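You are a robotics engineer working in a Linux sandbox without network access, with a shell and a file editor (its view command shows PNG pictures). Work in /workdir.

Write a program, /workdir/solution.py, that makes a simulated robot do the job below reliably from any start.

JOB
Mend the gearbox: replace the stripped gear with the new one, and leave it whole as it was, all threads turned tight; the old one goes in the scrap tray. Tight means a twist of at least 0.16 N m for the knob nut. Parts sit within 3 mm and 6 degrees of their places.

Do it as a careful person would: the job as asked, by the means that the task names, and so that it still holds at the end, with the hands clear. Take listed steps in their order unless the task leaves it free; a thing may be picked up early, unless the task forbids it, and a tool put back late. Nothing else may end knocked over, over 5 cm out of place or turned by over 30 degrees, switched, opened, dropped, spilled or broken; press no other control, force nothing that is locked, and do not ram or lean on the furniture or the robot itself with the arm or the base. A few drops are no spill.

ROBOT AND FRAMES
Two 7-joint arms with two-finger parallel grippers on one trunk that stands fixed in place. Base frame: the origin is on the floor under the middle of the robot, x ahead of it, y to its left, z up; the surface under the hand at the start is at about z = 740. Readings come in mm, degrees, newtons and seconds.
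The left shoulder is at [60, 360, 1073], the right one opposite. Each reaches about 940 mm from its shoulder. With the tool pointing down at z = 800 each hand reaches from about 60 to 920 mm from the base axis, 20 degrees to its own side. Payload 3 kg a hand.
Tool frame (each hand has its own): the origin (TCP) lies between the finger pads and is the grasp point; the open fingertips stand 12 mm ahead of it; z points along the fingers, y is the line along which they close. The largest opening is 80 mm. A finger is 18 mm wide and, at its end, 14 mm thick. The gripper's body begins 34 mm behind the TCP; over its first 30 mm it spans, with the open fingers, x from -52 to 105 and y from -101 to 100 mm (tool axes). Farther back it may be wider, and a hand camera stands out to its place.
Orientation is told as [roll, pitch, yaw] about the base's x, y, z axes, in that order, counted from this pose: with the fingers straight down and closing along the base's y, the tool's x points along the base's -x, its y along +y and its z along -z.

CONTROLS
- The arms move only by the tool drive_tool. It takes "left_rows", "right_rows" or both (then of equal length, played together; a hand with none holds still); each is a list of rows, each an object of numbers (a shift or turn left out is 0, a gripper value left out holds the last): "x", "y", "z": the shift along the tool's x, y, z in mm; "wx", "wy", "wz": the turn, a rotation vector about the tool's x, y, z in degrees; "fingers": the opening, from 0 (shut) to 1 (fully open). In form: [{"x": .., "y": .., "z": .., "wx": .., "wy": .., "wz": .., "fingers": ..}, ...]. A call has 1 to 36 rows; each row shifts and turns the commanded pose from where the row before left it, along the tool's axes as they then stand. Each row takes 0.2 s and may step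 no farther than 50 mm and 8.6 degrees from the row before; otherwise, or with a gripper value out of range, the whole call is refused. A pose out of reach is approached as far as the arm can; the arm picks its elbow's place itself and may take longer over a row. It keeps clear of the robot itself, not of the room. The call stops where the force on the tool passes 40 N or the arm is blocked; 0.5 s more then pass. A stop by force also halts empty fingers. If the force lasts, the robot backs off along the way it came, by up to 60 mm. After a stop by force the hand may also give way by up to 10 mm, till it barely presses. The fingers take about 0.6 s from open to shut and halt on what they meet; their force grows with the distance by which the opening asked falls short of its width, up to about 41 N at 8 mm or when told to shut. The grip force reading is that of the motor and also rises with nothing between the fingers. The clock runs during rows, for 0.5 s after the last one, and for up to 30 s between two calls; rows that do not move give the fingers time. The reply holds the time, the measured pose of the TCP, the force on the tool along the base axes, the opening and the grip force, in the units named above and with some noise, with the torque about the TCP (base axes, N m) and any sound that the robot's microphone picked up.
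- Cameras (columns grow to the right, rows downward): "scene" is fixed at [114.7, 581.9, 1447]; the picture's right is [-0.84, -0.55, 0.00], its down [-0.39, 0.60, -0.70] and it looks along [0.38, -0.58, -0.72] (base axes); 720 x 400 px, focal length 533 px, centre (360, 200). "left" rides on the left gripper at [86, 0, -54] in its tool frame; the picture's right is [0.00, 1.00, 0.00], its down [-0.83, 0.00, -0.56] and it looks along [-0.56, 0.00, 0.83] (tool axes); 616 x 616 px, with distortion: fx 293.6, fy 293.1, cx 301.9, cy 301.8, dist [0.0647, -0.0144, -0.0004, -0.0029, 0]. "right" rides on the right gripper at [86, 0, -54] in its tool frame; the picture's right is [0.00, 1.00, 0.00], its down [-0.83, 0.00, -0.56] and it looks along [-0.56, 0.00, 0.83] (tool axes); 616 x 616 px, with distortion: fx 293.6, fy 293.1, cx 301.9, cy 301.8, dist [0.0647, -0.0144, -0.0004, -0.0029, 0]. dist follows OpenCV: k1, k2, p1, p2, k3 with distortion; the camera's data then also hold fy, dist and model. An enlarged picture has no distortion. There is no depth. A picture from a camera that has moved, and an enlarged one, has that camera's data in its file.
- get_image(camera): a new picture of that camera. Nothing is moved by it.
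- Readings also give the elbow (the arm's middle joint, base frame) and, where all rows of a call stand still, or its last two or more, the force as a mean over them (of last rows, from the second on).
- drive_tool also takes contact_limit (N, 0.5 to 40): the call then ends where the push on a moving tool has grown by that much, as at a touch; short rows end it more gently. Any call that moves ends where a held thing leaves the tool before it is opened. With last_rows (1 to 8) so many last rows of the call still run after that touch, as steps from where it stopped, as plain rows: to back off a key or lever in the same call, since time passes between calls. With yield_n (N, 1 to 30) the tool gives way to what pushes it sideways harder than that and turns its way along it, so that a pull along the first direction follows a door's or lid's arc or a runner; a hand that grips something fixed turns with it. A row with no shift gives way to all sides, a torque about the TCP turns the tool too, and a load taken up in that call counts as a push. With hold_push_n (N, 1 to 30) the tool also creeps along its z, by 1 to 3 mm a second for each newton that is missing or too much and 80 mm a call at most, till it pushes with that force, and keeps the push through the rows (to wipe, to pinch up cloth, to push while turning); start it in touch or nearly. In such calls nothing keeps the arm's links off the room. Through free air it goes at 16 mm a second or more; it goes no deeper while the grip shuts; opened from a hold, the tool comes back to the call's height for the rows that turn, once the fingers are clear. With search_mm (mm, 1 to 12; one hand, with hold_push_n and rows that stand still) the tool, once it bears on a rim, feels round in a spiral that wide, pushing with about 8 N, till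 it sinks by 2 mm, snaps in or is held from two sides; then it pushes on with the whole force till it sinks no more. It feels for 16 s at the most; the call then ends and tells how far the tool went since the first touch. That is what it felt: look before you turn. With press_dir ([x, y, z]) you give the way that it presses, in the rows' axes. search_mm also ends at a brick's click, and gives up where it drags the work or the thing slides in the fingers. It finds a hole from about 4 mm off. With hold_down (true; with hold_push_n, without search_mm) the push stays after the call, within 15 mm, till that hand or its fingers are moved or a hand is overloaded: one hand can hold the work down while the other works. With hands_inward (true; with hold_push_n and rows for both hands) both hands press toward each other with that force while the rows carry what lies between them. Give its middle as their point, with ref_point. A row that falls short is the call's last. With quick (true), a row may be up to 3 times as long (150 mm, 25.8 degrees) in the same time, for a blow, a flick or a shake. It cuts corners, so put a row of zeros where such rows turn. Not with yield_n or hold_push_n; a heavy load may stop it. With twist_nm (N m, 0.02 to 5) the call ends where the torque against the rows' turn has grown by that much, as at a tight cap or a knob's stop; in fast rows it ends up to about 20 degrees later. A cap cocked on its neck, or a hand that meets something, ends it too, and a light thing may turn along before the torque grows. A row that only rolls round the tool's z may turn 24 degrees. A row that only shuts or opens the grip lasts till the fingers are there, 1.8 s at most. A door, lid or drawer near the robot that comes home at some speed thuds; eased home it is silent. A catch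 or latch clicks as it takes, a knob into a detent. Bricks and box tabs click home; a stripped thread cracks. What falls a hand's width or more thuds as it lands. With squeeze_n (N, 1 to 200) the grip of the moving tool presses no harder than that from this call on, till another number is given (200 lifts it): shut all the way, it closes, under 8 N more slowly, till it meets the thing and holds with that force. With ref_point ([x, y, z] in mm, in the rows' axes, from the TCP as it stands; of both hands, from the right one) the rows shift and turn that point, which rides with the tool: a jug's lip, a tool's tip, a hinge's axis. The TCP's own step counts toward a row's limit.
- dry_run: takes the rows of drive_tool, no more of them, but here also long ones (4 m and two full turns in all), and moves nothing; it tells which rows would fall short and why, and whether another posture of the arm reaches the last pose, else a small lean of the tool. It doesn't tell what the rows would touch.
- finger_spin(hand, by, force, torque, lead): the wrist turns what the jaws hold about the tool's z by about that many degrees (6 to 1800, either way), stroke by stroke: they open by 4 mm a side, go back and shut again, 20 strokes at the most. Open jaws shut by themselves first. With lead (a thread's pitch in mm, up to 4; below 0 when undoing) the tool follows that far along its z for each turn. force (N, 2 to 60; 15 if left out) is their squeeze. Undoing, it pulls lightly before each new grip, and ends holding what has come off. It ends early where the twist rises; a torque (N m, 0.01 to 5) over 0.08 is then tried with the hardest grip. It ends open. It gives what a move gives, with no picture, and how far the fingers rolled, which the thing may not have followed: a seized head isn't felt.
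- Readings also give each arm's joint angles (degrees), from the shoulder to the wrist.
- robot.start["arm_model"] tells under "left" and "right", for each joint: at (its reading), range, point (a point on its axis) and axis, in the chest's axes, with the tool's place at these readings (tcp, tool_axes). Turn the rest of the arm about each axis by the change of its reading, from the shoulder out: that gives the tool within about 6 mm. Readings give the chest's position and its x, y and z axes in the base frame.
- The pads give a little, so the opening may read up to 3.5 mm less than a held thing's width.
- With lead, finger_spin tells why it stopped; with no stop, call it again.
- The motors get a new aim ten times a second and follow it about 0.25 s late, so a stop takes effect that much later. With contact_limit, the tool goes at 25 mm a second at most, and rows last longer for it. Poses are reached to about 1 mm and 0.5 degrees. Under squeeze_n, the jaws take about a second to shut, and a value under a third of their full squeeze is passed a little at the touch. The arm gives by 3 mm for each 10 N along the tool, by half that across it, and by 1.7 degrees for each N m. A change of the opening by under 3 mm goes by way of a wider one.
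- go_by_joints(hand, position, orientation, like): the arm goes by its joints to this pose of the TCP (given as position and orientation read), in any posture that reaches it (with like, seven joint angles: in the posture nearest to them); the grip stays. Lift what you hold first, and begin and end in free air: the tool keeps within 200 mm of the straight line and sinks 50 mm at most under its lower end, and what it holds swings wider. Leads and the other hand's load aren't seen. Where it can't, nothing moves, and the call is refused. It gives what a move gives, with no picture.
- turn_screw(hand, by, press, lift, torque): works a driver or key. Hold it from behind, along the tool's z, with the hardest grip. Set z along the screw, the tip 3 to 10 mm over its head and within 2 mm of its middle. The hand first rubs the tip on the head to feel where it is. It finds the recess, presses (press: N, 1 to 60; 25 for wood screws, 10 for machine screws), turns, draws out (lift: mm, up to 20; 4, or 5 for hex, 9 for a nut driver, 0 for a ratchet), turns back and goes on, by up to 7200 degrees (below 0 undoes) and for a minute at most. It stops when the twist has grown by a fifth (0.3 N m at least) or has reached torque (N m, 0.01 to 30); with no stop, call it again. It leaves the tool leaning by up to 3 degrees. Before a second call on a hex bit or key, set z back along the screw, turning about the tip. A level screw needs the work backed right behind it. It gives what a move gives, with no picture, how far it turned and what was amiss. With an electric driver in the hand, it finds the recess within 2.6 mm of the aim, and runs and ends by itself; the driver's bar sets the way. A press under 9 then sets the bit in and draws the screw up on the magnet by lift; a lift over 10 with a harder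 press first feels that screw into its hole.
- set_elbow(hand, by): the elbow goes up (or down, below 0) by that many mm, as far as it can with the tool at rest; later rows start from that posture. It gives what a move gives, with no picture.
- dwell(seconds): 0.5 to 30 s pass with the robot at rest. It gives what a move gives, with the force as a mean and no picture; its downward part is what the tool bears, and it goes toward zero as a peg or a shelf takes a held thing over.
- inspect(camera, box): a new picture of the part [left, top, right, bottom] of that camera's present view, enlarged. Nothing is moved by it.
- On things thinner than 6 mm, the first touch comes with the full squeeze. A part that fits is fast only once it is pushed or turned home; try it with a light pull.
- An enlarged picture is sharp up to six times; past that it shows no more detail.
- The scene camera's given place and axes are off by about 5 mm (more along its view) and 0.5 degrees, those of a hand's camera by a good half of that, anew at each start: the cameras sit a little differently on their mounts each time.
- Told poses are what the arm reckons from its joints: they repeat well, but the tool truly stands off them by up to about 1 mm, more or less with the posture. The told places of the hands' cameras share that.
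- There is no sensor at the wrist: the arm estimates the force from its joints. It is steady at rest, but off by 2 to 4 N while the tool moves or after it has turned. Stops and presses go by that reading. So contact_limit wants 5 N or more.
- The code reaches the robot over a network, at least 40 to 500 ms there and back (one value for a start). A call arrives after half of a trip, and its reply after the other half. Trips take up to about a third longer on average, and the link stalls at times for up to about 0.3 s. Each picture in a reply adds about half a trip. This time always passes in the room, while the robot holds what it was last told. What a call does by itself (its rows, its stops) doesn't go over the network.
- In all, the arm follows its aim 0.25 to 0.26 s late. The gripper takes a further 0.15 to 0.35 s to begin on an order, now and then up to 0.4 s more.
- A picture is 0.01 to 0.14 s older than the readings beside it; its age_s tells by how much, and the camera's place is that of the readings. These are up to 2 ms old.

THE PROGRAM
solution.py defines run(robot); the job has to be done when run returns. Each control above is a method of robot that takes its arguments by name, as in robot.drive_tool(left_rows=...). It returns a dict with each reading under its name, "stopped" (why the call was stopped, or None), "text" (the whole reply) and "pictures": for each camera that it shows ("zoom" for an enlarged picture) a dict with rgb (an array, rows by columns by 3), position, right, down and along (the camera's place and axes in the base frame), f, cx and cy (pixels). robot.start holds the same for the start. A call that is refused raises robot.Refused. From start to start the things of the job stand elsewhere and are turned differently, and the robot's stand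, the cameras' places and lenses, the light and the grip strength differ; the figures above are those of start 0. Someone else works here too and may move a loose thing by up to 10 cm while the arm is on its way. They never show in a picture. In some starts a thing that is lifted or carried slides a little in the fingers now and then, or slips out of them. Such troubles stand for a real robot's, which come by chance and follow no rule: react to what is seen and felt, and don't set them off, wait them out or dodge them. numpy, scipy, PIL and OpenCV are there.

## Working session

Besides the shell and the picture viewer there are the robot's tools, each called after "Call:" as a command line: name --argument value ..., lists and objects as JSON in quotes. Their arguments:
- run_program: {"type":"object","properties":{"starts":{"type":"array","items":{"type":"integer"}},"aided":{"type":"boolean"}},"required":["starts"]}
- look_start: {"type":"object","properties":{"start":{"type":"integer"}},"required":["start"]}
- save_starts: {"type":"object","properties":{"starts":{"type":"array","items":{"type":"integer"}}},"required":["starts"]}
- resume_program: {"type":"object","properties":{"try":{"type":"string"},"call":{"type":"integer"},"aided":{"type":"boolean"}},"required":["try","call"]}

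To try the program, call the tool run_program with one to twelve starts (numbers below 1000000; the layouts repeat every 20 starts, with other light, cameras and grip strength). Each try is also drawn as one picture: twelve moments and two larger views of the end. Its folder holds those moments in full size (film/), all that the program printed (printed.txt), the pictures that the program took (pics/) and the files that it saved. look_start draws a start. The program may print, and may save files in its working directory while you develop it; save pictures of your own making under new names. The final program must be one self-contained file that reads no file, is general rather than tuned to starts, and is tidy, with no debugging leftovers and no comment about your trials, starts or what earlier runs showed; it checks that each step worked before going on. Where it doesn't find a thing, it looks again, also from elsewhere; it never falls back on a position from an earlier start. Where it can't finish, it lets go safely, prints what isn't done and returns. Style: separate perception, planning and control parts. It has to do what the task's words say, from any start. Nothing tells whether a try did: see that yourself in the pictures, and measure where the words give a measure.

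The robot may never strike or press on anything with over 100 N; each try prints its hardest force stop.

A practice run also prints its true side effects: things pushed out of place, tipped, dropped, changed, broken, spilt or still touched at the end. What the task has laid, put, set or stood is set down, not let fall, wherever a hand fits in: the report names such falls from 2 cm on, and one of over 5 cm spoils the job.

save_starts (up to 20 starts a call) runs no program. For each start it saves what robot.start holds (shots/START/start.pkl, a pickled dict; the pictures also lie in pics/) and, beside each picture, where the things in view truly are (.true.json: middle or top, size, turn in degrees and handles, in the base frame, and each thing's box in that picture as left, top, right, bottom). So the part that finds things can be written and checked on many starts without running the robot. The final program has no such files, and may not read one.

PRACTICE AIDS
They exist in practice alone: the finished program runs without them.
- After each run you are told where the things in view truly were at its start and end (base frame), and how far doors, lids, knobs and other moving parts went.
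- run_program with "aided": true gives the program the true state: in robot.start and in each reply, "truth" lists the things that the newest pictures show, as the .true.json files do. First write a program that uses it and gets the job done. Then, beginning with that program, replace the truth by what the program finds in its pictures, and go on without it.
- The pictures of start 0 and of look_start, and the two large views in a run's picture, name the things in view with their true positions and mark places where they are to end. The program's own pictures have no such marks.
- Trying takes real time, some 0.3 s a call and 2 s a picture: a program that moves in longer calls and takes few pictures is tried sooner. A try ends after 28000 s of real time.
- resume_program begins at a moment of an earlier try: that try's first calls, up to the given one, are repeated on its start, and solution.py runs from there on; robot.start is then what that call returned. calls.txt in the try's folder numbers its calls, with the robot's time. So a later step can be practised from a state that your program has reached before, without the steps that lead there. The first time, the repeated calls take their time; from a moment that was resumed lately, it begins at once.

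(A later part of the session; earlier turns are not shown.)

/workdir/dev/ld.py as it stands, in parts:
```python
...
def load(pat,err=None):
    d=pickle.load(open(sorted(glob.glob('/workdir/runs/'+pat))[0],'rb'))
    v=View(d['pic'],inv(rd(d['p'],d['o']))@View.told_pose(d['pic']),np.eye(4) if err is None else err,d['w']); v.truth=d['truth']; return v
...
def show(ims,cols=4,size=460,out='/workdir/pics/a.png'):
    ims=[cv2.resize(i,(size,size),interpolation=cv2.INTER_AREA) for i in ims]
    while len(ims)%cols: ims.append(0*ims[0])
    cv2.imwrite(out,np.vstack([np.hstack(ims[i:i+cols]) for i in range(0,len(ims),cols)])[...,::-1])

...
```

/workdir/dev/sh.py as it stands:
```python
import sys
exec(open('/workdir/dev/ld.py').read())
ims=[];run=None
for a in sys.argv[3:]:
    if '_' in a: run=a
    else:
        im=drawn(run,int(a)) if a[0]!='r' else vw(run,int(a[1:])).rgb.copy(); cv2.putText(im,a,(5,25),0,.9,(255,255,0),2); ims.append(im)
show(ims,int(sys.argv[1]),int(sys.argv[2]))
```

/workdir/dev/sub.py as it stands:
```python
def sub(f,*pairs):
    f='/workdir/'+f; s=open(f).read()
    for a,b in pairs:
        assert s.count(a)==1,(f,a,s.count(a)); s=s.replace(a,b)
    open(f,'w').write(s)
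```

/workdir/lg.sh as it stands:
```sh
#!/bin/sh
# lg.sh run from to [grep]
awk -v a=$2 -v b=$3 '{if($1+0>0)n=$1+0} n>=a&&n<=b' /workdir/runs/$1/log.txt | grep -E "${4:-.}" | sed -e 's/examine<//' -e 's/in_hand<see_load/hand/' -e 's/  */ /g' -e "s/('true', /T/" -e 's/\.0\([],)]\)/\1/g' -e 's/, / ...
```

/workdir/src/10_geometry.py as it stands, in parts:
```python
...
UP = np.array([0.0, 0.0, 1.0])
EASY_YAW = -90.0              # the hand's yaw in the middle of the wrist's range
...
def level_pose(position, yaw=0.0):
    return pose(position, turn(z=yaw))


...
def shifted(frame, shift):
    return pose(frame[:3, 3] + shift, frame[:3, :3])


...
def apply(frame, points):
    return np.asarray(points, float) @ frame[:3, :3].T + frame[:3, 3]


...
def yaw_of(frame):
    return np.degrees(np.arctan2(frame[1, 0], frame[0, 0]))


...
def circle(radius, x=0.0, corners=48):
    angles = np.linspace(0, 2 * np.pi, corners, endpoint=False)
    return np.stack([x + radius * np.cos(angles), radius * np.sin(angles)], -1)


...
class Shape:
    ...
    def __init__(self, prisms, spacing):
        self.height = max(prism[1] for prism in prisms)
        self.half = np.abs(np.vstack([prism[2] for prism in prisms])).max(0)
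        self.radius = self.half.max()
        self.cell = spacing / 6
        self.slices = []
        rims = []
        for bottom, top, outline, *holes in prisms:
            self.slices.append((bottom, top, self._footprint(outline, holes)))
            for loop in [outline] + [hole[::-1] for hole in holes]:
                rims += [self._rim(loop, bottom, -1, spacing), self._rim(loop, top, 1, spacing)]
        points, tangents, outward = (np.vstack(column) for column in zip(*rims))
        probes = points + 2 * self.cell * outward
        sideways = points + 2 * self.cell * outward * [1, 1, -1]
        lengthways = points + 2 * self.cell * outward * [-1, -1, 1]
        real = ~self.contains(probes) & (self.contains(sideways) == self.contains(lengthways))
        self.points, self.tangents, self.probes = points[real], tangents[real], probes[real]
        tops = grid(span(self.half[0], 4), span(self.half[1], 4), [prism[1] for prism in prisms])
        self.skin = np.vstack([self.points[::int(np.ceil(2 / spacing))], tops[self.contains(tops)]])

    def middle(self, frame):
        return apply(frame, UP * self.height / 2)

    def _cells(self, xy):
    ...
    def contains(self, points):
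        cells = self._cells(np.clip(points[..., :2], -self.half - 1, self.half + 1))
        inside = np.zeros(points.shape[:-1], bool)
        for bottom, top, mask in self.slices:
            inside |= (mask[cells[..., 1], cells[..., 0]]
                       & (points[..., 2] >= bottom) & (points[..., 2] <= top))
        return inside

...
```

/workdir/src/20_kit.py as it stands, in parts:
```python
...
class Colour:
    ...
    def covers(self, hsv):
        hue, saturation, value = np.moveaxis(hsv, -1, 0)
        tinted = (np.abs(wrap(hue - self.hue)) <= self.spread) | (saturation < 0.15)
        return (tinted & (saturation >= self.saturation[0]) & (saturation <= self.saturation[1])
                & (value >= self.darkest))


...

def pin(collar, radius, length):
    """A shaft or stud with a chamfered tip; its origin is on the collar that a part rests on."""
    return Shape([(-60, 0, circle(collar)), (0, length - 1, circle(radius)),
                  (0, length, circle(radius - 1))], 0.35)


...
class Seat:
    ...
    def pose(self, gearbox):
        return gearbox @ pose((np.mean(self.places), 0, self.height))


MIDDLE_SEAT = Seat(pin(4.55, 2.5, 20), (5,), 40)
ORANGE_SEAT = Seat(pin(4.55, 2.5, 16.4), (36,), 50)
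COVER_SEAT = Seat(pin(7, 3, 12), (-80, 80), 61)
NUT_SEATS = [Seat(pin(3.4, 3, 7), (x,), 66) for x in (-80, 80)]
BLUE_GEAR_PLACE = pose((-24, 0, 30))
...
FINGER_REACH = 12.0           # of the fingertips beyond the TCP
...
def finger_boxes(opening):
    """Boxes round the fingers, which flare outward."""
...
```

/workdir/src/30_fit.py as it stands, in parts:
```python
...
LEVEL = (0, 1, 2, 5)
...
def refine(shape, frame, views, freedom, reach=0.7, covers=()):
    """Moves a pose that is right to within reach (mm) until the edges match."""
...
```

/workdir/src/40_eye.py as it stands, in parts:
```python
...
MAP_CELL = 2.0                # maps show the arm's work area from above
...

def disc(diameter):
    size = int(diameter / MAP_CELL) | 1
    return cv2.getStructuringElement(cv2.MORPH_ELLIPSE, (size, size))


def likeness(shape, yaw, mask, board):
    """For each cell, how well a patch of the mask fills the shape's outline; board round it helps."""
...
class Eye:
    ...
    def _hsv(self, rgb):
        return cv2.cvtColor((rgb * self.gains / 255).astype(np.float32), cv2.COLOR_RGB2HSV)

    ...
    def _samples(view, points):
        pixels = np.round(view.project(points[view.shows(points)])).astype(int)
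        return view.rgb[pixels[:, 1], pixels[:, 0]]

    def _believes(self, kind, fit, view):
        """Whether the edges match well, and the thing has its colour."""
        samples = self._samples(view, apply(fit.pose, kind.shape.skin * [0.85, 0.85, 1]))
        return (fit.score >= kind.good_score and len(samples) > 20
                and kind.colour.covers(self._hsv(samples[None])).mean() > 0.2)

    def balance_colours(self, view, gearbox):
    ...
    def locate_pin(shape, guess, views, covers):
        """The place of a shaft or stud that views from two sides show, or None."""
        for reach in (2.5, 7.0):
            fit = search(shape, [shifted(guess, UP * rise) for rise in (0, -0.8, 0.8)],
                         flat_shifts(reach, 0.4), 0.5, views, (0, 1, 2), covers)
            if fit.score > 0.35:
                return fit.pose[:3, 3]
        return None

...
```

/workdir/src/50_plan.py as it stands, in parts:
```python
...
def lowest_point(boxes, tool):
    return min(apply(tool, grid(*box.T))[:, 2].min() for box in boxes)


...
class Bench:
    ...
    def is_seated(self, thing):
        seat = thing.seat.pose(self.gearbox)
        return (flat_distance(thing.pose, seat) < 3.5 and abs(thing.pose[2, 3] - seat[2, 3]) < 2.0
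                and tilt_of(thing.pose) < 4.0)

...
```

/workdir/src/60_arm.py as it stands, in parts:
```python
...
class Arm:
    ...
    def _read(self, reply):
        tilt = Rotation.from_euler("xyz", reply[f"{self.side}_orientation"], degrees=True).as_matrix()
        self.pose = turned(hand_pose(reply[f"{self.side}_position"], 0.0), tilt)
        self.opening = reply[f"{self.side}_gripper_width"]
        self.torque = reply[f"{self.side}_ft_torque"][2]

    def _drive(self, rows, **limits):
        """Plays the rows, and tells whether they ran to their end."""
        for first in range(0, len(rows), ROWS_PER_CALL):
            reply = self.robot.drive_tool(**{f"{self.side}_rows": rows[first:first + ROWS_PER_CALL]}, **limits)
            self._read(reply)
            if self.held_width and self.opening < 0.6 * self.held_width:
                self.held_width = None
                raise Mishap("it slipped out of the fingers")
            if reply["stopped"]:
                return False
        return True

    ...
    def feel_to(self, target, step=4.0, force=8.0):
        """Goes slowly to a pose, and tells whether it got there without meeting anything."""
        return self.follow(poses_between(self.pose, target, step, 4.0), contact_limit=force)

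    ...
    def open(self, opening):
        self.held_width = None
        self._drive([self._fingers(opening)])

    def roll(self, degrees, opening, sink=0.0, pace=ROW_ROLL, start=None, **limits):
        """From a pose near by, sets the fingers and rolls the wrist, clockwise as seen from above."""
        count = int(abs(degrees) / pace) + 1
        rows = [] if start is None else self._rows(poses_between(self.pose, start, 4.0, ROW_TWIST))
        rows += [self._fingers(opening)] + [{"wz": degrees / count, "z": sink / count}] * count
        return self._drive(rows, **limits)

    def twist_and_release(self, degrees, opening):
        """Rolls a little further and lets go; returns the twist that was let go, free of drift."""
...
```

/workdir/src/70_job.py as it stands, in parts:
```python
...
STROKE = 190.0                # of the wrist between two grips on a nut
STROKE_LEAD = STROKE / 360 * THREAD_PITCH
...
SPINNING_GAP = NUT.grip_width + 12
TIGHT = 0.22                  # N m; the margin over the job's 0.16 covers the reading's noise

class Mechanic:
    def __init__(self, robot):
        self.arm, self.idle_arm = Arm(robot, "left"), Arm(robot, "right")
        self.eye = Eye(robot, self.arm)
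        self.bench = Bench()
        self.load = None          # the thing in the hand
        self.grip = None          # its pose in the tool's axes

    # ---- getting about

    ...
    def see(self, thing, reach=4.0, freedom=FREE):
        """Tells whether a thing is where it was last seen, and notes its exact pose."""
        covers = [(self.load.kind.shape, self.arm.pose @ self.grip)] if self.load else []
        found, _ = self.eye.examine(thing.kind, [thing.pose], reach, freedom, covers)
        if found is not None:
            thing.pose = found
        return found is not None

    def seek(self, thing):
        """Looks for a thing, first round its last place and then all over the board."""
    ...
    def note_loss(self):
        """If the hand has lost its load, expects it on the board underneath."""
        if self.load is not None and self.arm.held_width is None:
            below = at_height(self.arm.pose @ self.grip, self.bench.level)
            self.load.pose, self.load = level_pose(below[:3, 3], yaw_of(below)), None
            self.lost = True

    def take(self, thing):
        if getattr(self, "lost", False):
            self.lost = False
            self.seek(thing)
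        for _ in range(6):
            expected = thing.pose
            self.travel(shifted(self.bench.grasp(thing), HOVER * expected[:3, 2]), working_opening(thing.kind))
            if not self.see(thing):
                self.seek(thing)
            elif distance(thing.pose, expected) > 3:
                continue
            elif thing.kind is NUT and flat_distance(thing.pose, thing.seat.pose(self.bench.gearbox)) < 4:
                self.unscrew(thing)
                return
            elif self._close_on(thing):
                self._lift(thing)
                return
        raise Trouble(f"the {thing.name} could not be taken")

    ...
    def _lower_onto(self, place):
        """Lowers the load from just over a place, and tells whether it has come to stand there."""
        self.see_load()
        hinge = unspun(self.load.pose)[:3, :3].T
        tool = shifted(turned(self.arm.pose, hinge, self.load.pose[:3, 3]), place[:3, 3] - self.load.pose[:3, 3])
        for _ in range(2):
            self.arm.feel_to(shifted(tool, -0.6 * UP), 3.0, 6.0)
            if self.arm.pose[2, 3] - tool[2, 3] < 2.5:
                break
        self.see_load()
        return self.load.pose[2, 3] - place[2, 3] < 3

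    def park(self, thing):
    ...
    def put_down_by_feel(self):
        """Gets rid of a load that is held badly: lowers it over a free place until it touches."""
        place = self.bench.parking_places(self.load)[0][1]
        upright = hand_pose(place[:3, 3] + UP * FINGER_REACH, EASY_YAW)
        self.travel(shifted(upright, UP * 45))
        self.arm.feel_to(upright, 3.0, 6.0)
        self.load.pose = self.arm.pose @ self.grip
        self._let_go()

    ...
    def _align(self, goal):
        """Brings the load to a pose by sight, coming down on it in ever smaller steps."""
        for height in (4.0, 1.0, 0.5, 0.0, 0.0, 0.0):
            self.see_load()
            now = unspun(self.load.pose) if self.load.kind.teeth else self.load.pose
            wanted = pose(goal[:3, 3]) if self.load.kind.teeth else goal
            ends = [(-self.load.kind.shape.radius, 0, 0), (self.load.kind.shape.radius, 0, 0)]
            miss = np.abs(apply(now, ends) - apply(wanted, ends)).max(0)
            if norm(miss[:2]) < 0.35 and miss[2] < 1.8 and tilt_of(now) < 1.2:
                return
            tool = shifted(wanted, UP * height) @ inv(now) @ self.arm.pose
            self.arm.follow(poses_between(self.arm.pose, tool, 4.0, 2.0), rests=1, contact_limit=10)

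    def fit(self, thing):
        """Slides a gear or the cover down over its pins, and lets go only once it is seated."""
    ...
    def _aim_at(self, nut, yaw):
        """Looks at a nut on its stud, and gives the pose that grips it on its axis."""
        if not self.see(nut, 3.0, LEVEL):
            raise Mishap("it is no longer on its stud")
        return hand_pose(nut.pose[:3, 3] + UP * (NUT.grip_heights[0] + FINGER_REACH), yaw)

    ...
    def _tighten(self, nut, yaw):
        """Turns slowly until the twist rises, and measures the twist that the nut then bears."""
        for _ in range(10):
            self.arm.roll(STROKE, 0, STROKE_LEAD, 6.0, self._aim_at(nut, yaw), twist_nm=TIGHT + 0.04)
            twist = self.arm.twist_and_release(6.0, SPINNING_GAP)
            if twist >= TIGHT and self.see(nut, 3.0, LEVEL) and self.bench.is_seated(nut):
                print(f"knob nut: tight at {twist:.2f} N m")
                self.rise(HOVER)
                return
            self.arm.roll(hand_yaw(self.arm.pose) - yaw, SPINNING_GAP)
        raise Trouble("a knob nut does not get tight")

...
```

```bash
cd /workdir && cat > /tmp/e1.py <<'E'
exec(open('dev/sub.py').read())
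sub('src/10_geometry.py',
("""        self.skin = np.vstack([self.points[::int(np.ceil(2 / spacing))], tops[self.contains(tops)]])

    def middle(self, frame):
        return apply(frame, UP * self.height / 2)
""","""        self.faces = tops[self.contains(tops)]
        self.skin = np.vstack([self.points[::int(np.ceil(2 / spacing))], self.faces])
"""))
sub('src/20_kit.py',
("def pin(collar, radius, length):","def pin(collar, radius, length, chamfer):"),
("(0, length - 1, circle(radius))","(0, length - chamfer, circle(radius))"),
("pin(4.55, 2.5, 20)","pin(4.55, 2.5, 20, 1)"),("pin(4.55, 2.5, 16.4)","pin(4.55, 2.5, 16.4, 1)"),
("pin(7, 3, 12)","pin(7, 3, 11.7, 1.4)"),("pin(3.4, 3, 7)","pin(3.4, 3, 6.7, 1.4)"))
sub('src/40_eye.py',
("""def disc(diameter):
    size = int(diameter / MAP_CELL) | 1
    return cv2.getStructuringElement(cv2.MORPH_ELLIPSE, (size, size))


""",""),
("""        \"\"\"Whether the edges match well, and the thing has its colour.\"\"\"
        samples = self._samples(view, apply(fit.pose, kind.shape.skin * [0.85, 0.85, 1]))
        return (fit.score >= kind.good_score and len(samples) > 20
                and kind.colour.covers(self._hsv(samples[None])).mean() > 0.2)
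""","""        \"\"\"Whether the edges match well; they must match better where the colour does not show.\"\"\"
        samples = self._samples(view, apply(fit.pose, kind.shape.faces))
        coloured = len(samples) > 5 and kind.colour.covers(self._hsv(samples[None])).mean() > 0.2
        return fit.score >= kind.good_score + (0.0 if coloured else 0.08)
"""),
("""            if fit.score > 0.35:
                return fit.pose[:3, 3]
""","""            if min(refine(shape, fit.pose, [view], (0, 1), covers=covers).score for view in views) > 0.35:
                return fit.pose[:3, 3]
"""))
sub('src/60_arm.py',
("""        self.opening = reply[f"{self.side}_gripper_width"]
""","""        self.opening = reply[f"{self.side}_gripper_width"]
"""),
("""            if self.held_width and self.opening < 0.6 * self.held_width:
""","""            if self.held_width and (self.opening < 0.6 * self.held_width or "left the tool" in str(reply["stopped"])):
"""))
sub('src/70_job.py',
("TIGHT = 0.22                  # N m; the margin over the job's 0.16 covers the reading's noise",
 "TIGHT = 0.20                  # N m; the margin over the job's 0.16 covers the reading's noise\nSNUG = 0.28                   # N m; what a nut is turned to where the fingers can"),
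("""        self.grip = None          # its pose in the tool's axes
""","""        self.grip = None          # its pose in the tool's axes
        self.lost = None          # a thing that has fallen and not been seen since
"""),
("""            self.load.pose, self.load = level_pose(below[:3, 3], yaw_of(below)), None
            self.lost = True
""","""            self.load.pose = level_pose(below[:3, 3], yaw_of(below))
            self.load, self.lost = None, self.load
"""),
("""        if getattr(self, "lost", False):
            self.lost = False
            self.seek(thing)
""","""        if thing is self.lost:
            self.seek(thing)
            self.lost = None
"""),
("""        for _ in range(2):
            self.arm.feel_to(shifted(tool, -0.6 * UP), 3.0, 6.0)
""","""        overhang = max(self.bench.level + 1.8 - lowest_point(finger_boxes(self.arm.opening), tool), 0.0)
        tool = shifted(tool, UP * overhang)
        for _ in range(2):
            self.arm.feel_to(shifted(tool, -0.6 * UP), 3.0, 6.0)
"""),
("return self.load.pose[2, 3] - place[2, 3] < 3\n","return self.load.pose[2, 3] - place[2, 3] < 3 + overhang\n"),
("place[:3, 3] + UP * FINGER_REACH, EASY_YAW","place[:3, 3] + UP * (FINGER_REACH + 1.5), EASY_YAW"),
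("""        for height in (4.0, 1.0, 0.5, 0.0, 0.0, 0.0):
""","""        for height, tolerance in ((4.0, 0.3), (1.0, 0.3), (0.5, 0.35), (0.0, 0.45), (0.0, 0.55), (0.0, 0.7)):
"""),
("norm(miss[:2]) < 0.35 and","norm(miss[:2]) < tolerance and"),
("""        for _ in range(10):
            self.arm.roll(STROKE, 0, STROKE_LEAD, 6.0, self._aim_at(nut, yaw), twist_nm=TIGHT + 0.04)
            twist = self.arm.twist_and_release(6.0, SPINNING_GAP)
            if twist >= TIGHT and self.see(nut, 3.0, LEVEL) and self.bench.is_seated(nut):
""","""        twist = 0.0
        for _ in range(10):
            enough = TIGHT if twist >= TIGHT else SNUG
            self.arm.roll(STROKE, 0, STROKE_LEAD, 6.0, self._aim_at(nut, yaw), twist_nm=SNUG)
            twist = self.arm.twist_and_release(6.0, SPINNING_GAP)
            if twist >= enough and self.see(nut, 3.0, LEVEL) and self.bench.is_seated(nut):
"""))
E
python /tmp/e1.py && grep -n "\.middle(" src/*.py; ./build.sh dev/patch.py
```

```text
[0] ok 0.4
1598 solution.py
```

Call:
run_program --starts '[1,2,3,6,8,9,10,11,12,13,14,17]' --aided true

```text
start 1: the program ran to its end; ended at 696 s after 470 calls; force stops 0; side effects: none; picture: runs/012_start1/film.png
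truly, at the start (base frame, mm): blue gear middle [513.0, 124.0, 789.0], turned -90.0 degrees; new gear middle [485.0, 324.0, 759.0], turned -132.0 degrees; orange gear middle [513.0, 64.0, 812.0], turned -90.0 degrees; gearbox cover middle [513.0, 100.0, 813.0], turned -90.0 degrees; knob nut middle [513.0, 180.0, 824.0], turned -90.0 degrees; knob nut middle [513.0, 20.0, 824.0], turned -90.0 degrees; stripped gear middle [513.0, 95.0, 799.0], turned -90.0 degrees; scrap tray top [513.0, -71.0, 754.0], turned -8.0 degrees; scrap tray middle [513.0, -71.0, 763.0], turned -8.0 degrees; gearbox base middle [513.0, 100.0, 786.0], turned -90.0 degrees; gearbox repair board middle [478.0, 100.0, 751.0], turned -90.0 degrees; gearbox leaflet middle [764.0, 85.0, 873.0], turned -92.0 degrees
truly, at the end (base frame, mm): blue gear middle [513.0, 123.0, 789.0], turned -91.0 degrees; new gear middle [513.0, 94.0, 799.0], turned -132.0 degrees; orange gear middle [513.0, 63.0, 812.0], turned -92.0 degrees; gearbox cover middle [512.0, 99.0, 813.0], turned -90.0 degrees; knob nut middle [513.0, 179.0, 824.0], turned -122.0 degrees; knob nut middle [512.0, 19.0, 824.0], turned -121.0 degrees; stripped gear middle [513.0, -72.0, 763.0], turned -61.0 degrees; scrap tray top [513.0, -71.0, 754.0], turned -8.0 degrees; gearbox base middle [513.0, 99.0, 786.0], turned -90.0 degrees; gearbox repair board middle [478.0, 100.0, 751.0], turned -90.0 degrees; gearbox leaflet middle [764.0, 85.0, 873.0], turned -92.0 degrees; scrap tray middle [513.0, -71.0, 763.0], turned -8.0 degrees; black patch lead middle [599.0, -643.0, 743.0]
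[377] knob nut: tight at 0.52 N m
[458] knob nut: tight at 0.34 N m
[468] The gearbox is mended, and the stripped gear lies in the scrap tray.

start 2: the program ran to its end; ended at 794 s after 450 calls; force stops 0; side effects: none; picture: runs/012_start2/film.png
truly, at the start (base frame, mm): blue gear middle [463.0, 124.0, 789.0], turned -90.0 degrees; new gear middle [466.0, 307.0, 759.0], turned 30.0 degrees; orange gear middle [463.0, 64.0, 812.0], turned -90.0 degrees; gearbox cover middle [463.0, 100.0, 813.0], turned -90.0 degrees; knob nut middle [463.0, 180.0, 824.0], turned -90.0 degrees; knob nut middle [463.0, 20.0, 824.0], turned -90.0 degrees; stripped gear middle [463.0, 95.0, 799.0], turned -90.0 degrees; scrap tray top [478.0, -135.0, 754.0], turned -90.0 degrees; gearbox leaflet middle [704.0, 105.0, 873.0], turned -93.0 degrees; scrap tray middle [478.0, -135.0, 763.0], turned -90.0 degrees; controller leaflet middle [932.0, -205.0, 873.0], turned -90.0 degrees; cup leaflet middle [932.0, 410.0, 873.0], turned -90.0 degrees; gearbox base middle [463.0, 100.0, 786.0], turned -90.0 degrees; gearbox repair board middle [428.0, 100.0, 751.0], turned -90.0 degrees
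truly, at the end (base frame, mm): blue gear middle [464.0, 123.0, 789.0], turned -89.0 degrees; new gear middle [463.0, 94.0, 799.0], turned 30.0 degrees; orange gear middle [463.0, 63.0, 812.0], turned -86.0 degrees; gearbox cover middle [464.0, 99.0, 813.0], turned -90.0 degrees; knob nut middle [464.0, 179.0, 824.0], turned -76.0 degrees; knob nut middle [463.0, 19.0, 824.0], turned -65.0 degrees; stripped gear middle [478.0, -135.0, 763.0], turned -89.0 degrees; scrap tray top [478.0, -136.0, 754.0], turned -90.0 degrees; gearbox base middle [464.0, 99.0, 786.0], turned -90.0 degrees; gearbox repair board middle [429.0, 99.0, 751.0], turned -90.0 degrees; gearbox leaflet middle [704.0, 105.0, 873.0], turned -93.0 degrees; scrap tray middle [478.0, -136.0, 763.0], turned -90.0 degrees; black patch lead middle [548.0, -643.0, 743.0]; black patch plug middle [649.0, -598.0, 746.0], turned -90.0 degrees
[365] knob nut: tight at 0.54 N m
[438] knob nut: tight at 0.58 N m
[448] The gearbox is mended, and the stripped gear lies in the scrap tray.

start 3: the program ran to its end; ended at 736 s after 481 calls; force stops 0; side effects: none; picture: runs/012_start3/film.png
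truly, at the start (base frame, mm): blue gear middle [463.0, 124.0, 789.0], turned -90.0 degrees; new gear middle [378.0, 214.0, 759.0], turned 122.0 degrees; orange gear middle [463.0, 64.0, 812.0], turned -90.0 degrees; gearbox cover middle [463.0, 100.0, 813.0], turned -90.0 degrees; knob nut middle [463.0, 180.0, 824.0], turned -90.0 degrees; knob nut middle [463.0, 20.0, 824.0], turned -90.0 degrees; stripped gear middle [463.0, 95.0, 799.0], turned -90.0 degrees; scrap tray top [478.0, -135.0, 754.0], turned -90.0 degrees; scrap tray middle [478.0, -135.0, 763.0], turned -90.0 degrees; gearbox leaflet middle [705.0, 72.0, 873.0], turned -87.0 degrees; gearbox base middle [463.0, 100.0, 786.0], turned -90.0 degrees; gearbox repair board middle [428.0, 100.0, 751.0], turned -90.0 degrees; controller leaflet middle [932.0, -205.0, 873.0], turned -90.0 degrees
truly, at the end (base frame, mm): blue gear middle [463.0, 124.0, 789.0], turned -90.0 degrees; new gear middle [463.0, 95.0, 799.0], turned 125.0 degrees; orange gear middle [463.0, 64.0, 812.0], turned -83.0 degrees; gearbox cover middle [463.0, 101.0, 813.0], turned -90.0 degrees; knob nut middle [463.0, 180.0, 824.0], turned -73.0 degrees; knob nut middle [462.0, 20.0, 824.0], turned -55.0 degrees; stripped gear middle [479.0, -135.0, 763.0], turned -90.0 degrees; scrap tray top [478.0, -135.0, 754.0], turned -90.0 degrees; gearbox base middle [463.0, 100.0, 786.0], turned -90.0 degrees; gearbox repair board middle [428.0, 100.0, 751.0], turned -90.0 degrees; gearbox leaflet middle [705.0, 72.0, 873.0], turned -87.0 degrees; scrap tray middle [478.0, -135.0, 763.0], turned -90.0 degrees; black patch lead middle [549.0, -643.0, 743.0]; black patch plug middle [649.0, -598.0, 746.0], turned -90.0 degrees
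[81] knob nut: it slipped out of the fingers; trying again
[395] knob nut: tight at 0.34 N m
[469] knob nut: tight at 0.36 N m
[479] The gearbox is mended, and the stripped gear lies in the scrap tray.

start 6: the program ran to its end; ended at 738 s after 457 calls; force stops 0; side effects: none; picture: runs/012_start6/film.png
truly, at the start (base frame, mm): blue gear middle [463.0, 124.0, 789.0], turned -90.0 degrees; new gear middle [537.0, -19.0, 759.0], turned 116.0 degrees; orange gear middle [463.0, 64.0, 812.0], turned -90.0 degrees; gearbox cover middle [463.0, 100.0, 813.0], turned -90.0 degrees; knob nut middle [463.0, 180.0, 824.0], turned -90.0 degrees; knob nut middle [463.0, 20.0, 824.0], turned -90.0 degrees; stripped gear middle [463.0, 95.0, 799.0], turned -90.0 degrees; scrap tray top [478.0, -135.0, 754.0], turned -90.0 degrees; scrap tray middle [478.0, -135.0, 763.0], turned -90.0 degrees; gearbox leaflet middle [692.0, 72.0, 873.0], turned -90.0 degrees; gearbox base middle [463.0, 100.0, 786.0], turned -90.0 degrees
truly, at the end (base frame, mm): blue gear middle [463.0, 125.0, 789.0], turned -89.0 degrees; new gear middle [463.0, 96.0, 799.0], turned 11.0 degrees; orange gear middle [463.0, 65.0, 812.0], turned -89.0 degrees; gearbox cover middle [463.0, 101.0, 813.0], turned -90.0 degrees; knob nut middle [463.0, 181.0, 824.0], turned -76.0 degrees; knob nut middle [463.0, 21.0, 824.0], turned -94.0 degrees; stripped gear middle [476.0, -136.0, 763.0], turned -89.0 degrees; scrap tray top [478.0, -135.0, 754.0], turned -90.0 degrees; gearbox base middle [463.0, 101.0, 786.0], turned -90.0 degrees; gearbox repair board middle [428.0, 100.0, 751.0], turned -90.0 degrees; gearbox leaflet middle [692.0, 72.0, 873.0], turned -90.0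 degrees; scrap tray middle [478.0, -135.0, 763.0], turned -90.0 degrees; black patch lead middle [548.0, -643.0, 743.0]; black patch plug middle [649.0, -598.0, 746.0], turned -90.0 degrees
[368] knob nut: tight at 0.32 N m
[445] knob nut: tight at 0.45 N m
[455] The gearbox is mended, and the stripped gear lies in the scrap tray.

start 8: the program ran to its end; ended at 650 s after 455 calls; force stops 0; side effects: none; picture: runs/012_start8/film.png
truly, at the start (base frame, mm): blue gear middle [563.0, 74.0, 789.0], turned -90.0 degrees; new gear middle [639.0, 43.0, 759.0], turned -117.0 degrees; orange gear middle [563.0, 14.0, 812.0], turned -90.0 degrees; gearbox cover middle [563.0, 50.0, 813.0], turned -90.0 degrees; knob nut middle [563.0, 130.0, 824.0], turned -90.0 degrees; knob nut middle [563.0, -30.0, 824.0], turned -90.0 degrees; stripped gear middle [563.0, 45.0, 799.0], turned -90.0 degrees; scrap tray top [578.0, -185.0, 754.0], turned -90.0 degrees; scrap tray middle [578.0, -185.0, 763.0], turned -90.0 degrees; gearbox leaflet middle [814.0, -46.0, 873.0], turned -88.0 degrees; gearbox base middle [563.0, 50.0, 786.0], turned -90.0 degrees; gearbox repair board middle [528.0, 50.0, 751.0], turned -90.0 degrees
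truly, at the end (base frame, mm): blue gear middle [564.0, 73.0, 789.0], turned -91.0 degrees; new gear middle [563.0, 44.0, 799.0], turned 167.0 degrees; orange gear middle [563.0, 13.0, 812.0], turned -87.0 degrees; gearbox cover middle [564.0, 49.0, 813.0], turned -90.0 degrees; knob nut middle [564.0, 129.0, 824.0], turned -107.0 degrees; knob nut middle [563.0, -31.0, 824.0], turned -54.0 degrees; stripped gear middle [578.0, -185.0, 763.0], turned -90.0 degrees; scrap tray top [578.0, -186.0, 754.0], turned -90.0 degrees; gearbox base middle [564.0, 49.0, 786.0], turned -90.0 degrees; gearbox repair board middle [528.0, 49.0, 751.0], turned -90.0 degrees; gearbox leaflet middle [814.0, -46.0, 873.0], turned -88.0 degrees; scrap tray middle [578.0, -186.0, 763.0], turned -90.0 degrees
[369] knob nut: tight at 0.45 N m
[443] knob nut: tight at 0.41 N m
[453] The gearbox is mended, and the stripped gear lies in the scrap tray.

start 9: the program ran to its end; ended at 720 s after 499 calls; force stops 0; side effects: none; picture: runs/012_start9/film.png
truly, at the start (base frame, mm): blue gear middle [463.0, 124.0, 789.0], turned -90.0 degrees; new gear middle [445.0, 229.0, 759.0], turned 95.0 degrees; orange gear middle [463.0, 64.0, 812.0], turned -90.0 degrees; gearbox cover middle [463.0, 100.0, 813.0], turned -90.0 degrees; knob nut middle [463.0, 180.0, 824.0], turned -90.0 degrees; knob nut middle [463.0, 20.0, 824.0], turned -90.0 degrees; stripped gear middle [463.0, 95.0, 799.0], turned -90.0 degrees; scrap tray top [478.0, -135.0, 754.0], turned -90.0 degrees; gearbox leaflet middle [706.0, 175.0, 873.0], turned -91.0 degrees; scrap tray middle [478.0, -135.0, 763.0], turned -90.0 degrees; gearbox base middle [463.0, 100.0, 786.0], turned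 -90.0 degrees; cup leaflet middle [932.0, 410.0, 873.0], turned -90.0 degrees; gearbox repair board middle [428.0, 100.0, 751.0], turned -90.0 degrees
truly, at the end (base frame, mm): blue gear middle [463.0, 125.0, 789.0], turned -90.0 degrees; new gear middle [463.0, 96.0, 799.0], turned 96.0 degrees; orange gear middle [463.0, 65.0, 812.0], turned -91.0 degrees; gearbox cover middle [463.0, 101.0, 813.0], turned -90.0 degrees; knob nut middle [463.0, 181.0, 824.0], turned -33.0 degrees; knob nut middle [463.0, 21.0, 824.0], turned -41.0 degrees; stripped gear middle [477.0, -134.0, 763.0], turned -89.0 degrees; scrap tray top [478.0, -135.0, 754.0], turned -90.0 degrees; gearbox base middle [463.0, 101.0, 786.0], turned -90.0 degrees; gearbox repair board middle [428.0, 100.0, 751.0], turned -90.0 degrees; gearbox leaflet middle [706.0, 175.0, 873.0], turned -91.0 degrees; scrap tray middle [478.0, -135.0, 763.0], turned -90.0 degrees; black patch lead middle [549.0, -643.0, 743.0]; black patch plug middle [649.0, -598.0, 746.0], turned -90.0 degrees
[416] knob nut: tight at 0.29 N m
[487] knob nut: tight at 0.35 N m
[497] The gearbox is mended, and the stripped gear lies in the scrap tray.

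start 10: the program ran to its end; ended at 830 s after 525 calls; force stops 6, the hardest at 45 N; side effects: none; picture: runs/012_start10/film.png
truly, at the start (base frame, mm): blue gear middle [513.0, 224.0, 789.0], turned -90.0 degrees; new gear middle [532.0, 453.0, 759.0], turned 45.0 degrees; orange gear middle [513.0, 164.0, 812.0], turned -90.0 degrees; gearbox cover middle [513.0, 200.0, 813.0], turned -90.0 degrees; knob nut middle [513.0, 280.0, 824.0], turned -90.0 degrees; knob nut middle [513.0, 120.0, 824.0], turned -90.0 degrees; stripped gear middle [513.0, 195.0, 799.0], turned -90.0 degrees; scrap tray top [566.0, 41.0, 754.0], turned -1.0 degrees; scrap tray middle [566.0, 41.0, 763.0], turned -1.0 degrees; gearbox base middle [513.0, 200.0, 786.0], turned -90.0 degrees; gearbox repair board middle [478.0, 200.0, 751.0], turned -90.0 degrees; gearbox leaflet middle [759.0, 246.0, 873.0], turned -93.0 degrees
truly, at the end (base frame, mm): blue gear middle [514.0, 222.0, 789.0], turned -91.0 degrees; new gear middle [513.0, 193.0, 799.0], turned 46.0 degrees; orange gear middle [513.0, 162.0, 812.0], turned -89.0 degrees; gearbox cover middle [514.0, 198.0, 813.0], turned -90.0 degrees; knob nut middle [514.0, 279.0, 824.0], turned -121.0 degrees; knob nut middle [513.0, 119.0, 824.0], turned -75.0 degrees; stripped gear middle [567.0, 40.0, 763.0], turned -120.0 degrees; gearbox base middle [514.0, 199.0, 786.0], turned -90.0 degrees; gearbox repair board middle [479.0, 199.0, 751.0], turned -90.0 degrees; gearbox leaflet middle [759.0, 246.0, 873.0], turned -93.0 degrees; scrap tray middle [566.0, 40.0, 763.0], turned -1.0 degrees; black patch lead middle [598.0, -543.0, 743.0]; red patch lead middle [598.0, -688.0, 743.0];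 black patch plug middle [699.0, -498.0, 746.0], turned -90.0 degrees
[451] knob nut: tight at 0.34 N m
[513] knob nut: tight at 0.66 N m
[523] The gearbox is mended, and the stripped gear lies in the scrap tray.

start 11: the program ran to its end; ended at 691 s after 485 calls; force stops 0; side effects: none; picture: runs/012_start11/film.png
truly, at the start (base frame, mm): blue gear middle [563.0, 124.0, 789.0], turned -90.0 degrees; new gear middle [615.0, 295.0, 759.0], turned -132.0 degrees; orange gear middle [563.0, 64.0, 812.0], turned -90.0 degrees; gearbox cover middle [563.0, 100.0, 813.0], turned -90.0 degrees; knob nut middle [563.0, 180.0, 824.0], turned -90.0 degrees; knob nut middle [563.0, 20.0, 824.0], turned -90.0 degrees; stripped gear middle [563.0, 95.0, 799.0], turned -90.0 degrees; scrap tray top [578.0, -135.0, 754.0], turned -90.0 degrees; scrap tray middle [578.0, -135.0, 763.0], turned -90.0 degrees; gearbox base middle [563.0, 100.0, 786.0], turned -90.0 degrees; gearbox repair board middle [528.0, 100.0, 751.0], turned -90.0 degrees; gearbox leaflet middle [805.0, 125.0, 873.0], turned -87.0 degrees
truly, at the end (base frame, mm): blue gear middle [563.0, 123.0, 789.0], turned -90.0 degrees; new gear middle [563.0, 95.0, 799.0], turned -102.0 degrees; orange gear middle [563.0, 64.0, 812.0], turned -90.0 degrees; gearbox cover middle [563.0, 100.0, 813.0], turned -90.0 degrees; knob nut middle [563.0, 180.0, 824.0], turned -67.0 degrees; knob nut middle [563.0, 20.0, 824.0], turned -78.0 degrees; stripped gear middle [577.0, -135.0, 763.0], turned -91.0 degrees; scrap tray top [578.0, -135.0, 754.0], turned -90.0 degrees; gearbox base middle [563.0, 100.0, 786.0], turned -90.0 degrees; gearbox repair board middle [528.0, 100.0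, 751.0], turned -90.0 degrees; gearbox leaflet middle [805.0, 125.0, 873.0], turned -87.0 degrees; scrap tray middle [578.0, -135.0, 763.0], turned -90.0 degrees; black patch lead middle [648.0, -643.0, 743.0]
[397] knob nut: tight at 0.46 N m
[473] knob nut: tight at 0.34 N m
[483] The gearbox is mended, and the stripped gear lies in the scrap tray.

start 12: the program ran to its end; ended at 701 s after 458 calls; force stops 2, the hardest at 40 N; side effects: none; picture: runs/012_start12/film.png
truly, at the start (base frame, mm): blue gear middle [463.0, 124.0, 789.0], turned -90.0 degrees; new gear middle [558.0, 78.0, 759.0], turned -121.0 degrees; orange gear middle [463.0, 64.0, 812.0], turned -90.0 degrees; gearbox cover middle [463.0, 100.0, 813.0], turned -90.0 degrees; knob nut middle [463.0, 180.0, 824.0], turned -90.0 degrees; knob nut middle [463.0, 20.0, 824.0], turned -90.0 degrees; stripped gear middle [463.0, 95.0, 799.0], turned -90.0 degrees; scrap tray top [457.0, -71.0, 754.0], turned -12.0 degrees; scrap tray middle [457.0, -71.0, 763.0], turned -12.0 degrees; gearbox leaflet middle [716.0, 83.0, 873.0], turned -92.0 degrees; gearbox base middle [463.0, 100.0, 786.0], turned -90.0 degrees; cup leaflet middle [932.0, 410.0, 873.0], turned -90.0 degrees; gearbox repair board middle [428.0, 100.0, 751.0], turned -90.0 degrees; controller leaflet middle [932.0, -205.0, 873.0], turned -90.0 degrees
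truly, at the end (base frame, mm): blue gear middle [464.0, 123.0, 789.0], turned -90.0 degrees; new gear middle [463.0, 94.0, 799.0], turned 178.0 degrees; orange gear middle [463.0, 63.0, 812.0], turned -89.0 degrees; gearbox cover middle [464.0, 99.0, 813.0], turned -90.0 degrees; knob nut middle [464.0, 179.0, 824.0], turned -99.0 degrees; knob nut middle [463.0, 19.0, 824.0], turned -117.0 degrees; stripped gear middle [457.0, -74.0, 763.0], turned -112.0 degrees; scrap tray top [457.0, -72.0, 754.0], turned -12.0 degrees; gearbox base middle [463.0, 99.0, 786.0], turned -90.0 degrees; gearbox repair board middle [428.0, 99.0, 751.0], turned -90.0 degrees; gearbox leaflet middle [716.0, 83.0, 873.0], turned -92.0 degrees; scrap tray middle [457.0, -72.0, 763.0], turned -12.0 degrees; black patch lead middle [548.0, -643.0, 743.0]; black patch plug middle [649.0, -598.0, 746.0], turned -90.0 degrees
[185] stripped gear: it does not sit properly in the fingers; trying again
[376] knob nut: tight at 0.34 N m
[446] knob nut: tight at 0.53 N m
[456] The gearbox is mended, and the stripped gear lies in the scrap tray.

start 13: the program ran to its end; ended at 468 s after 363 calls; force stops 0; side effects: none; picture: runs/012_start13/film.png
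truly, at the start (base frame, mm): blue gear middle [513.0, 124.0, 789.0], turned -90.0 degrees; new gear middle [516.0, 350.0, 759.0], turned 123.0 degrees; orange gear middle [513.0, 64.0, 812.0], turned -90.0 degrees; gearbox cover middle [513.0, 100.0, 813.0], turned -90.0 degrees; knob nut middle [513.0, 180.0, 824.0], turned -90.0 degrees; knob nut middle [513.0, 20.0, 824.0], turned -90.0 degrees; stripped gear middle [513.0, 95.0, 799.0], turned -90.0 degrees; scrap tray top [528.0, -135.0, 754.0], turned -90.0 degrees; scrap tray middle [528.0, -135.0, 763.0], turned -90.0 degrees; gearbox leaflet middle [759.0, 68.0, 873.0], turned -90.0 degrees; gearbox base middle [513.0, 100.0, 786.0], turned -90.0 degrees; gearbox repair board middle [478.0, 100.0, 751.0], turned -90.0 degrees; cup leaflet middle [982.0, 410.0, 873.0], turned -90.0 degrees; controller leaflet middle [982.0, -205.0, 873.0], turned -90.0 degrees
truly, at the end (base frame, mm): blue gear middle [514.0, 125.0, 789.0], turned -90.0 degrees; new gear middle [513.0, 96.0, 799.0], turned 123.0 degrees; orange gear middle [514.0, 65.0, 812.0], turned -92.0 degrees; gearbox cover middle [514.0, 100.0, 813.0], turned -90.0 degrees; knob nut middle [514.0, 266.0, 758.0], turned -68.0 degrees; knob nut middle [438.0, -34.0, 758.0], turned -71.0 degrees; stripped gear middle [528.0, -136.0, 763.0], turned -97.0 degrees; scrap tray top [528.0, -135.0, 754.0], turned -90.0 degrees; gearbox base middle [514.0, 100.0, 786.0], turned -90.0 degrees; gearbox repair board middle [478.0, 100.0, 751.0], turned -90.0 degrees; gearbox leaflet middle [759.0, 68.0, 873.0], turned -90.0 degrees; black patch lead middle [599.0, -643.0, 743.0]
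[356] Stopped: the place for the knob nut was not seen in the gearbox. Not done: screw the first knob nut tight; screw the second knob nut tight; check the finished work.

start 14: the program ran to its end; ended at 810 s after 496 calls; force stops 0; side effects: none; picture: runs/012_start14/film.png
truly, at the start (base frame, mm): blue gear middle [563.0, 24.0, 789.0], turned -90.0 degrees; new gear middle [544.0, 216.0, 759.0], turned -45.0 degrees; orange gear middle [563.0, -36.0, 812.0], turned -90.0 degrees; gearbox cover middle [563.0, 0.0, 813.0], turned -90.0 degrees; knob nut middle [563.0, 80.0, 824.0], turned -90.0 degrees; knob nut middle [563.0, -80.0, 824.0], turned -90.0 degrees; stripped gear middle [563.0, -5.0, 799.0], turned -90.0 degrees; scrap tray top [578.0, -235.0, 754.0], turned -90.0 degrees; scrap tray middle [578.0, -235.0, 763.0], turned -90.0 degrees; gearbox base middle [563.0, 0.0, 786.0], turned -90.0 degrees; gearbox repair board middle [528.0, 0.0, 751.0], turned -90.0 degrees; gearbox leaflet middle [807.0, 6.0, 873.0], turned -91.0 degrees
truly, at the end (base frame, mm): blue gear middle [564.0, 23.0, 789.0], turned -93.0 degrees; new gear middle [563.0, -6.0, 799.0], turned -45.0 degrees; orange gear middle [563.0, -37.0, 812.0], turned -81.0 degrees; gearbox cover middle [564.0, -1.0, 813.0], turned -90.0 degrees; knob nut middle [564.0, 79.0, 824.0], turned -88.0 degrees; knob nut middle [563.0, -81.0, 824.0], turned -62.0 degrees; stripped gear middle [570.0, -206.0, 763.0], turned -91.0 degrees; scrap tray top [578.0, -236.0, 754.0], turned -90.0 degrees; gearbox base middle [563.0, -1.0, 786.0], turned -90.0 degrees; gearbox repair board middle [528.0, -1.0, 751.0], turned -90.0 degrees; gearbox leaflet middle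 [807.0, 6.0, 873.0], turned -91.0 degrees; scrap tray middle [578.0, -236.0, 763.0], turned -90.0 degrees
[153] knob nut: it slipped out of the fingers; trying again
[265] orange gear: it slipped out of the fingers; trying again
[410] knob nut: tight at 0.70 N m
[484] knob nut: tight at 0.37 N m
[494] The gearbox is mended, and the stripped gear lies in the scrap tray.

start 17: the program ran to its end; ended at 923 s after 497 calls; force stops 1, the hardest at 40 N; side effects: none; picture: runs/012_start17/film.png
truly, at the start (base frame, mm): blue gear middle [463.0, 124.0, 789.0], turned -90.0 degrees; new gear middle [553.0, 90.0, 759.0], turned -77.0 degrees; orange gear middle [463.0, 64.0, 812.0], turned -90.0 degrees; gearbox cover middle [463.0, 100.0, 813.0], turned -90.0 degrees; knob nut middle [463.0, 180.0, 824.0], turned -90.0 degrees; knob nut middle [463.0, 20.0, 824.0], turned -90.0 degrees; stripped gear middle [463.0, 95.0, 799.0], turned -90.0 degrees; scrap tray top [478.0, -135.0, 754.0], turned -90.0 degrees; scrap tray middle [478.0, -135.0, 763.0], turned -90.0 degrees; gearbox leaflet middle [707.0, 134.0, 873.0], turned -88.0 degrees; gearbox base middle [463.0, 100.0, 786.0], turned -90.0 degrees; gearbox repair board middle [428.0, 100.0, 751.0], turned -90.0 degrees; cup leaflet middle [932.0, 410.0, 873.0], turned -90.0 degrees
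truly, at the end (base frame, mm): blue gear middle [464.0, 124.0, 789.0], turned -90.0 degrees; new gear middle [464.0, 95.0, 799.0], turned -137.0 degrees; orange gear middle [463.0, 64.0, 812.0], turned -145.0 degrees; gearbox cover middle [463.0, 99.0, 813.0], turned -90.0 degrees; knob nut middle [464.0, 180.0, 824.0], turned -47.0 degrees; knob nut middle [463.0, 20.0, 824.0], turned -29.0 degrees; stripped gear middle [473.0, -135.0, 763.0], turned -90.0 degrees; scrap tray top [478.0, -135.0, 754.0], turned -90.0 degrees; gearbox base middle [463.0, 100.0, 786.0], turned -90.0 degrees; gearbox repair board middle [428.0, 100.0, 751.0], turned -90.0 degrees; gearbox leaflet middle [707.0, 134.0, 873.0], turned -88.0 degrees; scrap tray middle [478.0, -135.0, 763.0], turned -90.0 degrees; black patch lead middle [548.0, -643.0, 743.0]; black patch plug middle [649.0, -598.0, 746.0], turned -90.0 degrees
[415] knob nut: tight at 0.38 N m
[485] knob nut: tight at 0.37 N m
[495] The gearbox is mended, and the stripped gear lies in the scrap tray.
```

```bash
cd /workdir; for s in 10 12 17; do echo == $s; grep STOP runs/012_start$s/log.txt | grep -v -E "changed by|torque grew" | cut -c1-230; done; W=150 ./lg.sh 012_start13 350 357;  python dev/sh.py 4 400 012_start13 354 356 r354 r356
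```

```text
== 10
307 t469.9/966 settle<_close_on<take [424.2, 409.7, 762.2] [0.0, 0.0, -89.6] F [-0.3, -2.0, -0.6] Tz -0.08 w 53.3 g 0.1 j7 -86.8 STOP stopped in row 1 (left hand): the force on the tool passed its limit at 40 N (the readings are f
310 t473.2/973 close<_close_on<take [423.9, 408.9, 762.3] [0.2, 0.2, -90.1] F [0.8, 0.0, -1.1] Tz -0.08 w 44.5 g 0.1 j7 -86.6 STOP stopped in row 1 (left hand): the force on the tool passed its limit at 40 N (the readings are from
321 t485.4/1001 close<_close_on<take [423.9, 407.9, 762.1] [-0.1, 0.0, -90.0] F [-0.4, 0.7, 2.4] Tz 0.0 w 41.1 g 0.1 j7 -83.8 STOP stopped in row 1 (left hand): the force on the tool passed its limit at 40 N (the readings are from
336 t502.9/1041 close<_close_on<take [425.7, 406.8, 762.2] [0.0, 0.0, -90.0] F [0.1, -2.8, -1.1] Tz 0.0 w 40.5 g 0.0 j7 -82.1 STOP stopped in row 1 (left hand): the force on the tool passed its limit at 45 N (the readings are from
337 t504.0/1044 open<_close_on<take [426.6, 408.3, 762.1] [0.0, 0.0, -89.9] F [-0.7, -0.2, -0.6] Tz 0.0 w 52.6 g 0.2 j7 -82.2 STOP stopped in row 1 (left hand): the force on the tool passed its limit at 40 N (the readings are from
347 t515.1/1073 close<_close_on<take [428.2, 408.5, 762.1] [-0.1, 0.0, -89.4] F [0.3, 0.2, 1.3] Tz 0.04 w 34.6 g 31.0 j7 -81.1 STOP stopped in row 1 (left hand): the force on the tool passed its limit at 40 N (the readings are fro
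== 12
183 t291.4/611 close<_close_on<take [464.2, 93.6, 810.4] [0.1, 0.0, -90.1] F [-1.9, 0.7, 0.5] Tz -0.15 w 12.0 g 35.9 j7 -50.2 STOP stopped in row 1 (left hand): the force on the tool passed its limit at 40 N (the readings are from
278 t404.7/835 open<_let_go<fit [463.9, 61.9, 820.4] [0.3, 0.3, -90.0] F [-0.6, -0.3, 0.5] Tz 0.14 w 25.2 g 0.0 j7 -39.2 STOP stopped in row 1 (left hand): the force on the tool passed its limit at 40 N (the readings are from afte
== 17
245 t448.2/832 close<_close_on<take [531.2, 297.9, 770.1] [-0.1, -0.1, -44.8] F [-1.2, 0.6, 6.2] Tz -0.12 w 23.5 g 1.1 j7 -48.2 STOP stopped in row 1 (left hand): the force on the tool passed its limit at 40 N (the readings are fr
350 feel_to<_lift<take [514.8,265.3,789.7] [0.1,-0.3,-90] F [0.7,0.7,-0.2] Tz -0.16 w 23.6 g 28.9 
351 FIT hand<_lift NUT [515.22,265.52,775.59] y-148.4 t0.3 s0.87 T[515,265,785],-68,0)
352 go<travel<measure_seat [514.2,265.7,860.3] [0.1,-0.3,-90] F [0.8,0.3,-0.2] Tz -0.04 w 23.6 g 29.0 
353 go<travel<measure_seat [474.1,149.4,860.2] [-0.3,0,-89.9] F [0.7,-0.5,0.5] Tz -0.14 w 23.6 g 29.0 
355 go<travel<measure_seat [554.1,151.3,859.6] [-0.3,0,-89.9] F [0.7,-0.2,0.4] Tz -0.12 w 23.6 g 29.2 
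356 PIN None off [0. 0. 0.] [0.15,0.12]
PRINT Stopped: the place for the knob nut was not seen in the gearbox. Not done: screw the first knob nut tight; screw the second knob nut tight; chec
357 go<travel<put_down_by_feel [514.3,265,859.5] [0,-0.4,-89.9] F [0.1,-0.9,0.4] Tz 0.08 w 23.6 g 28.9 
```

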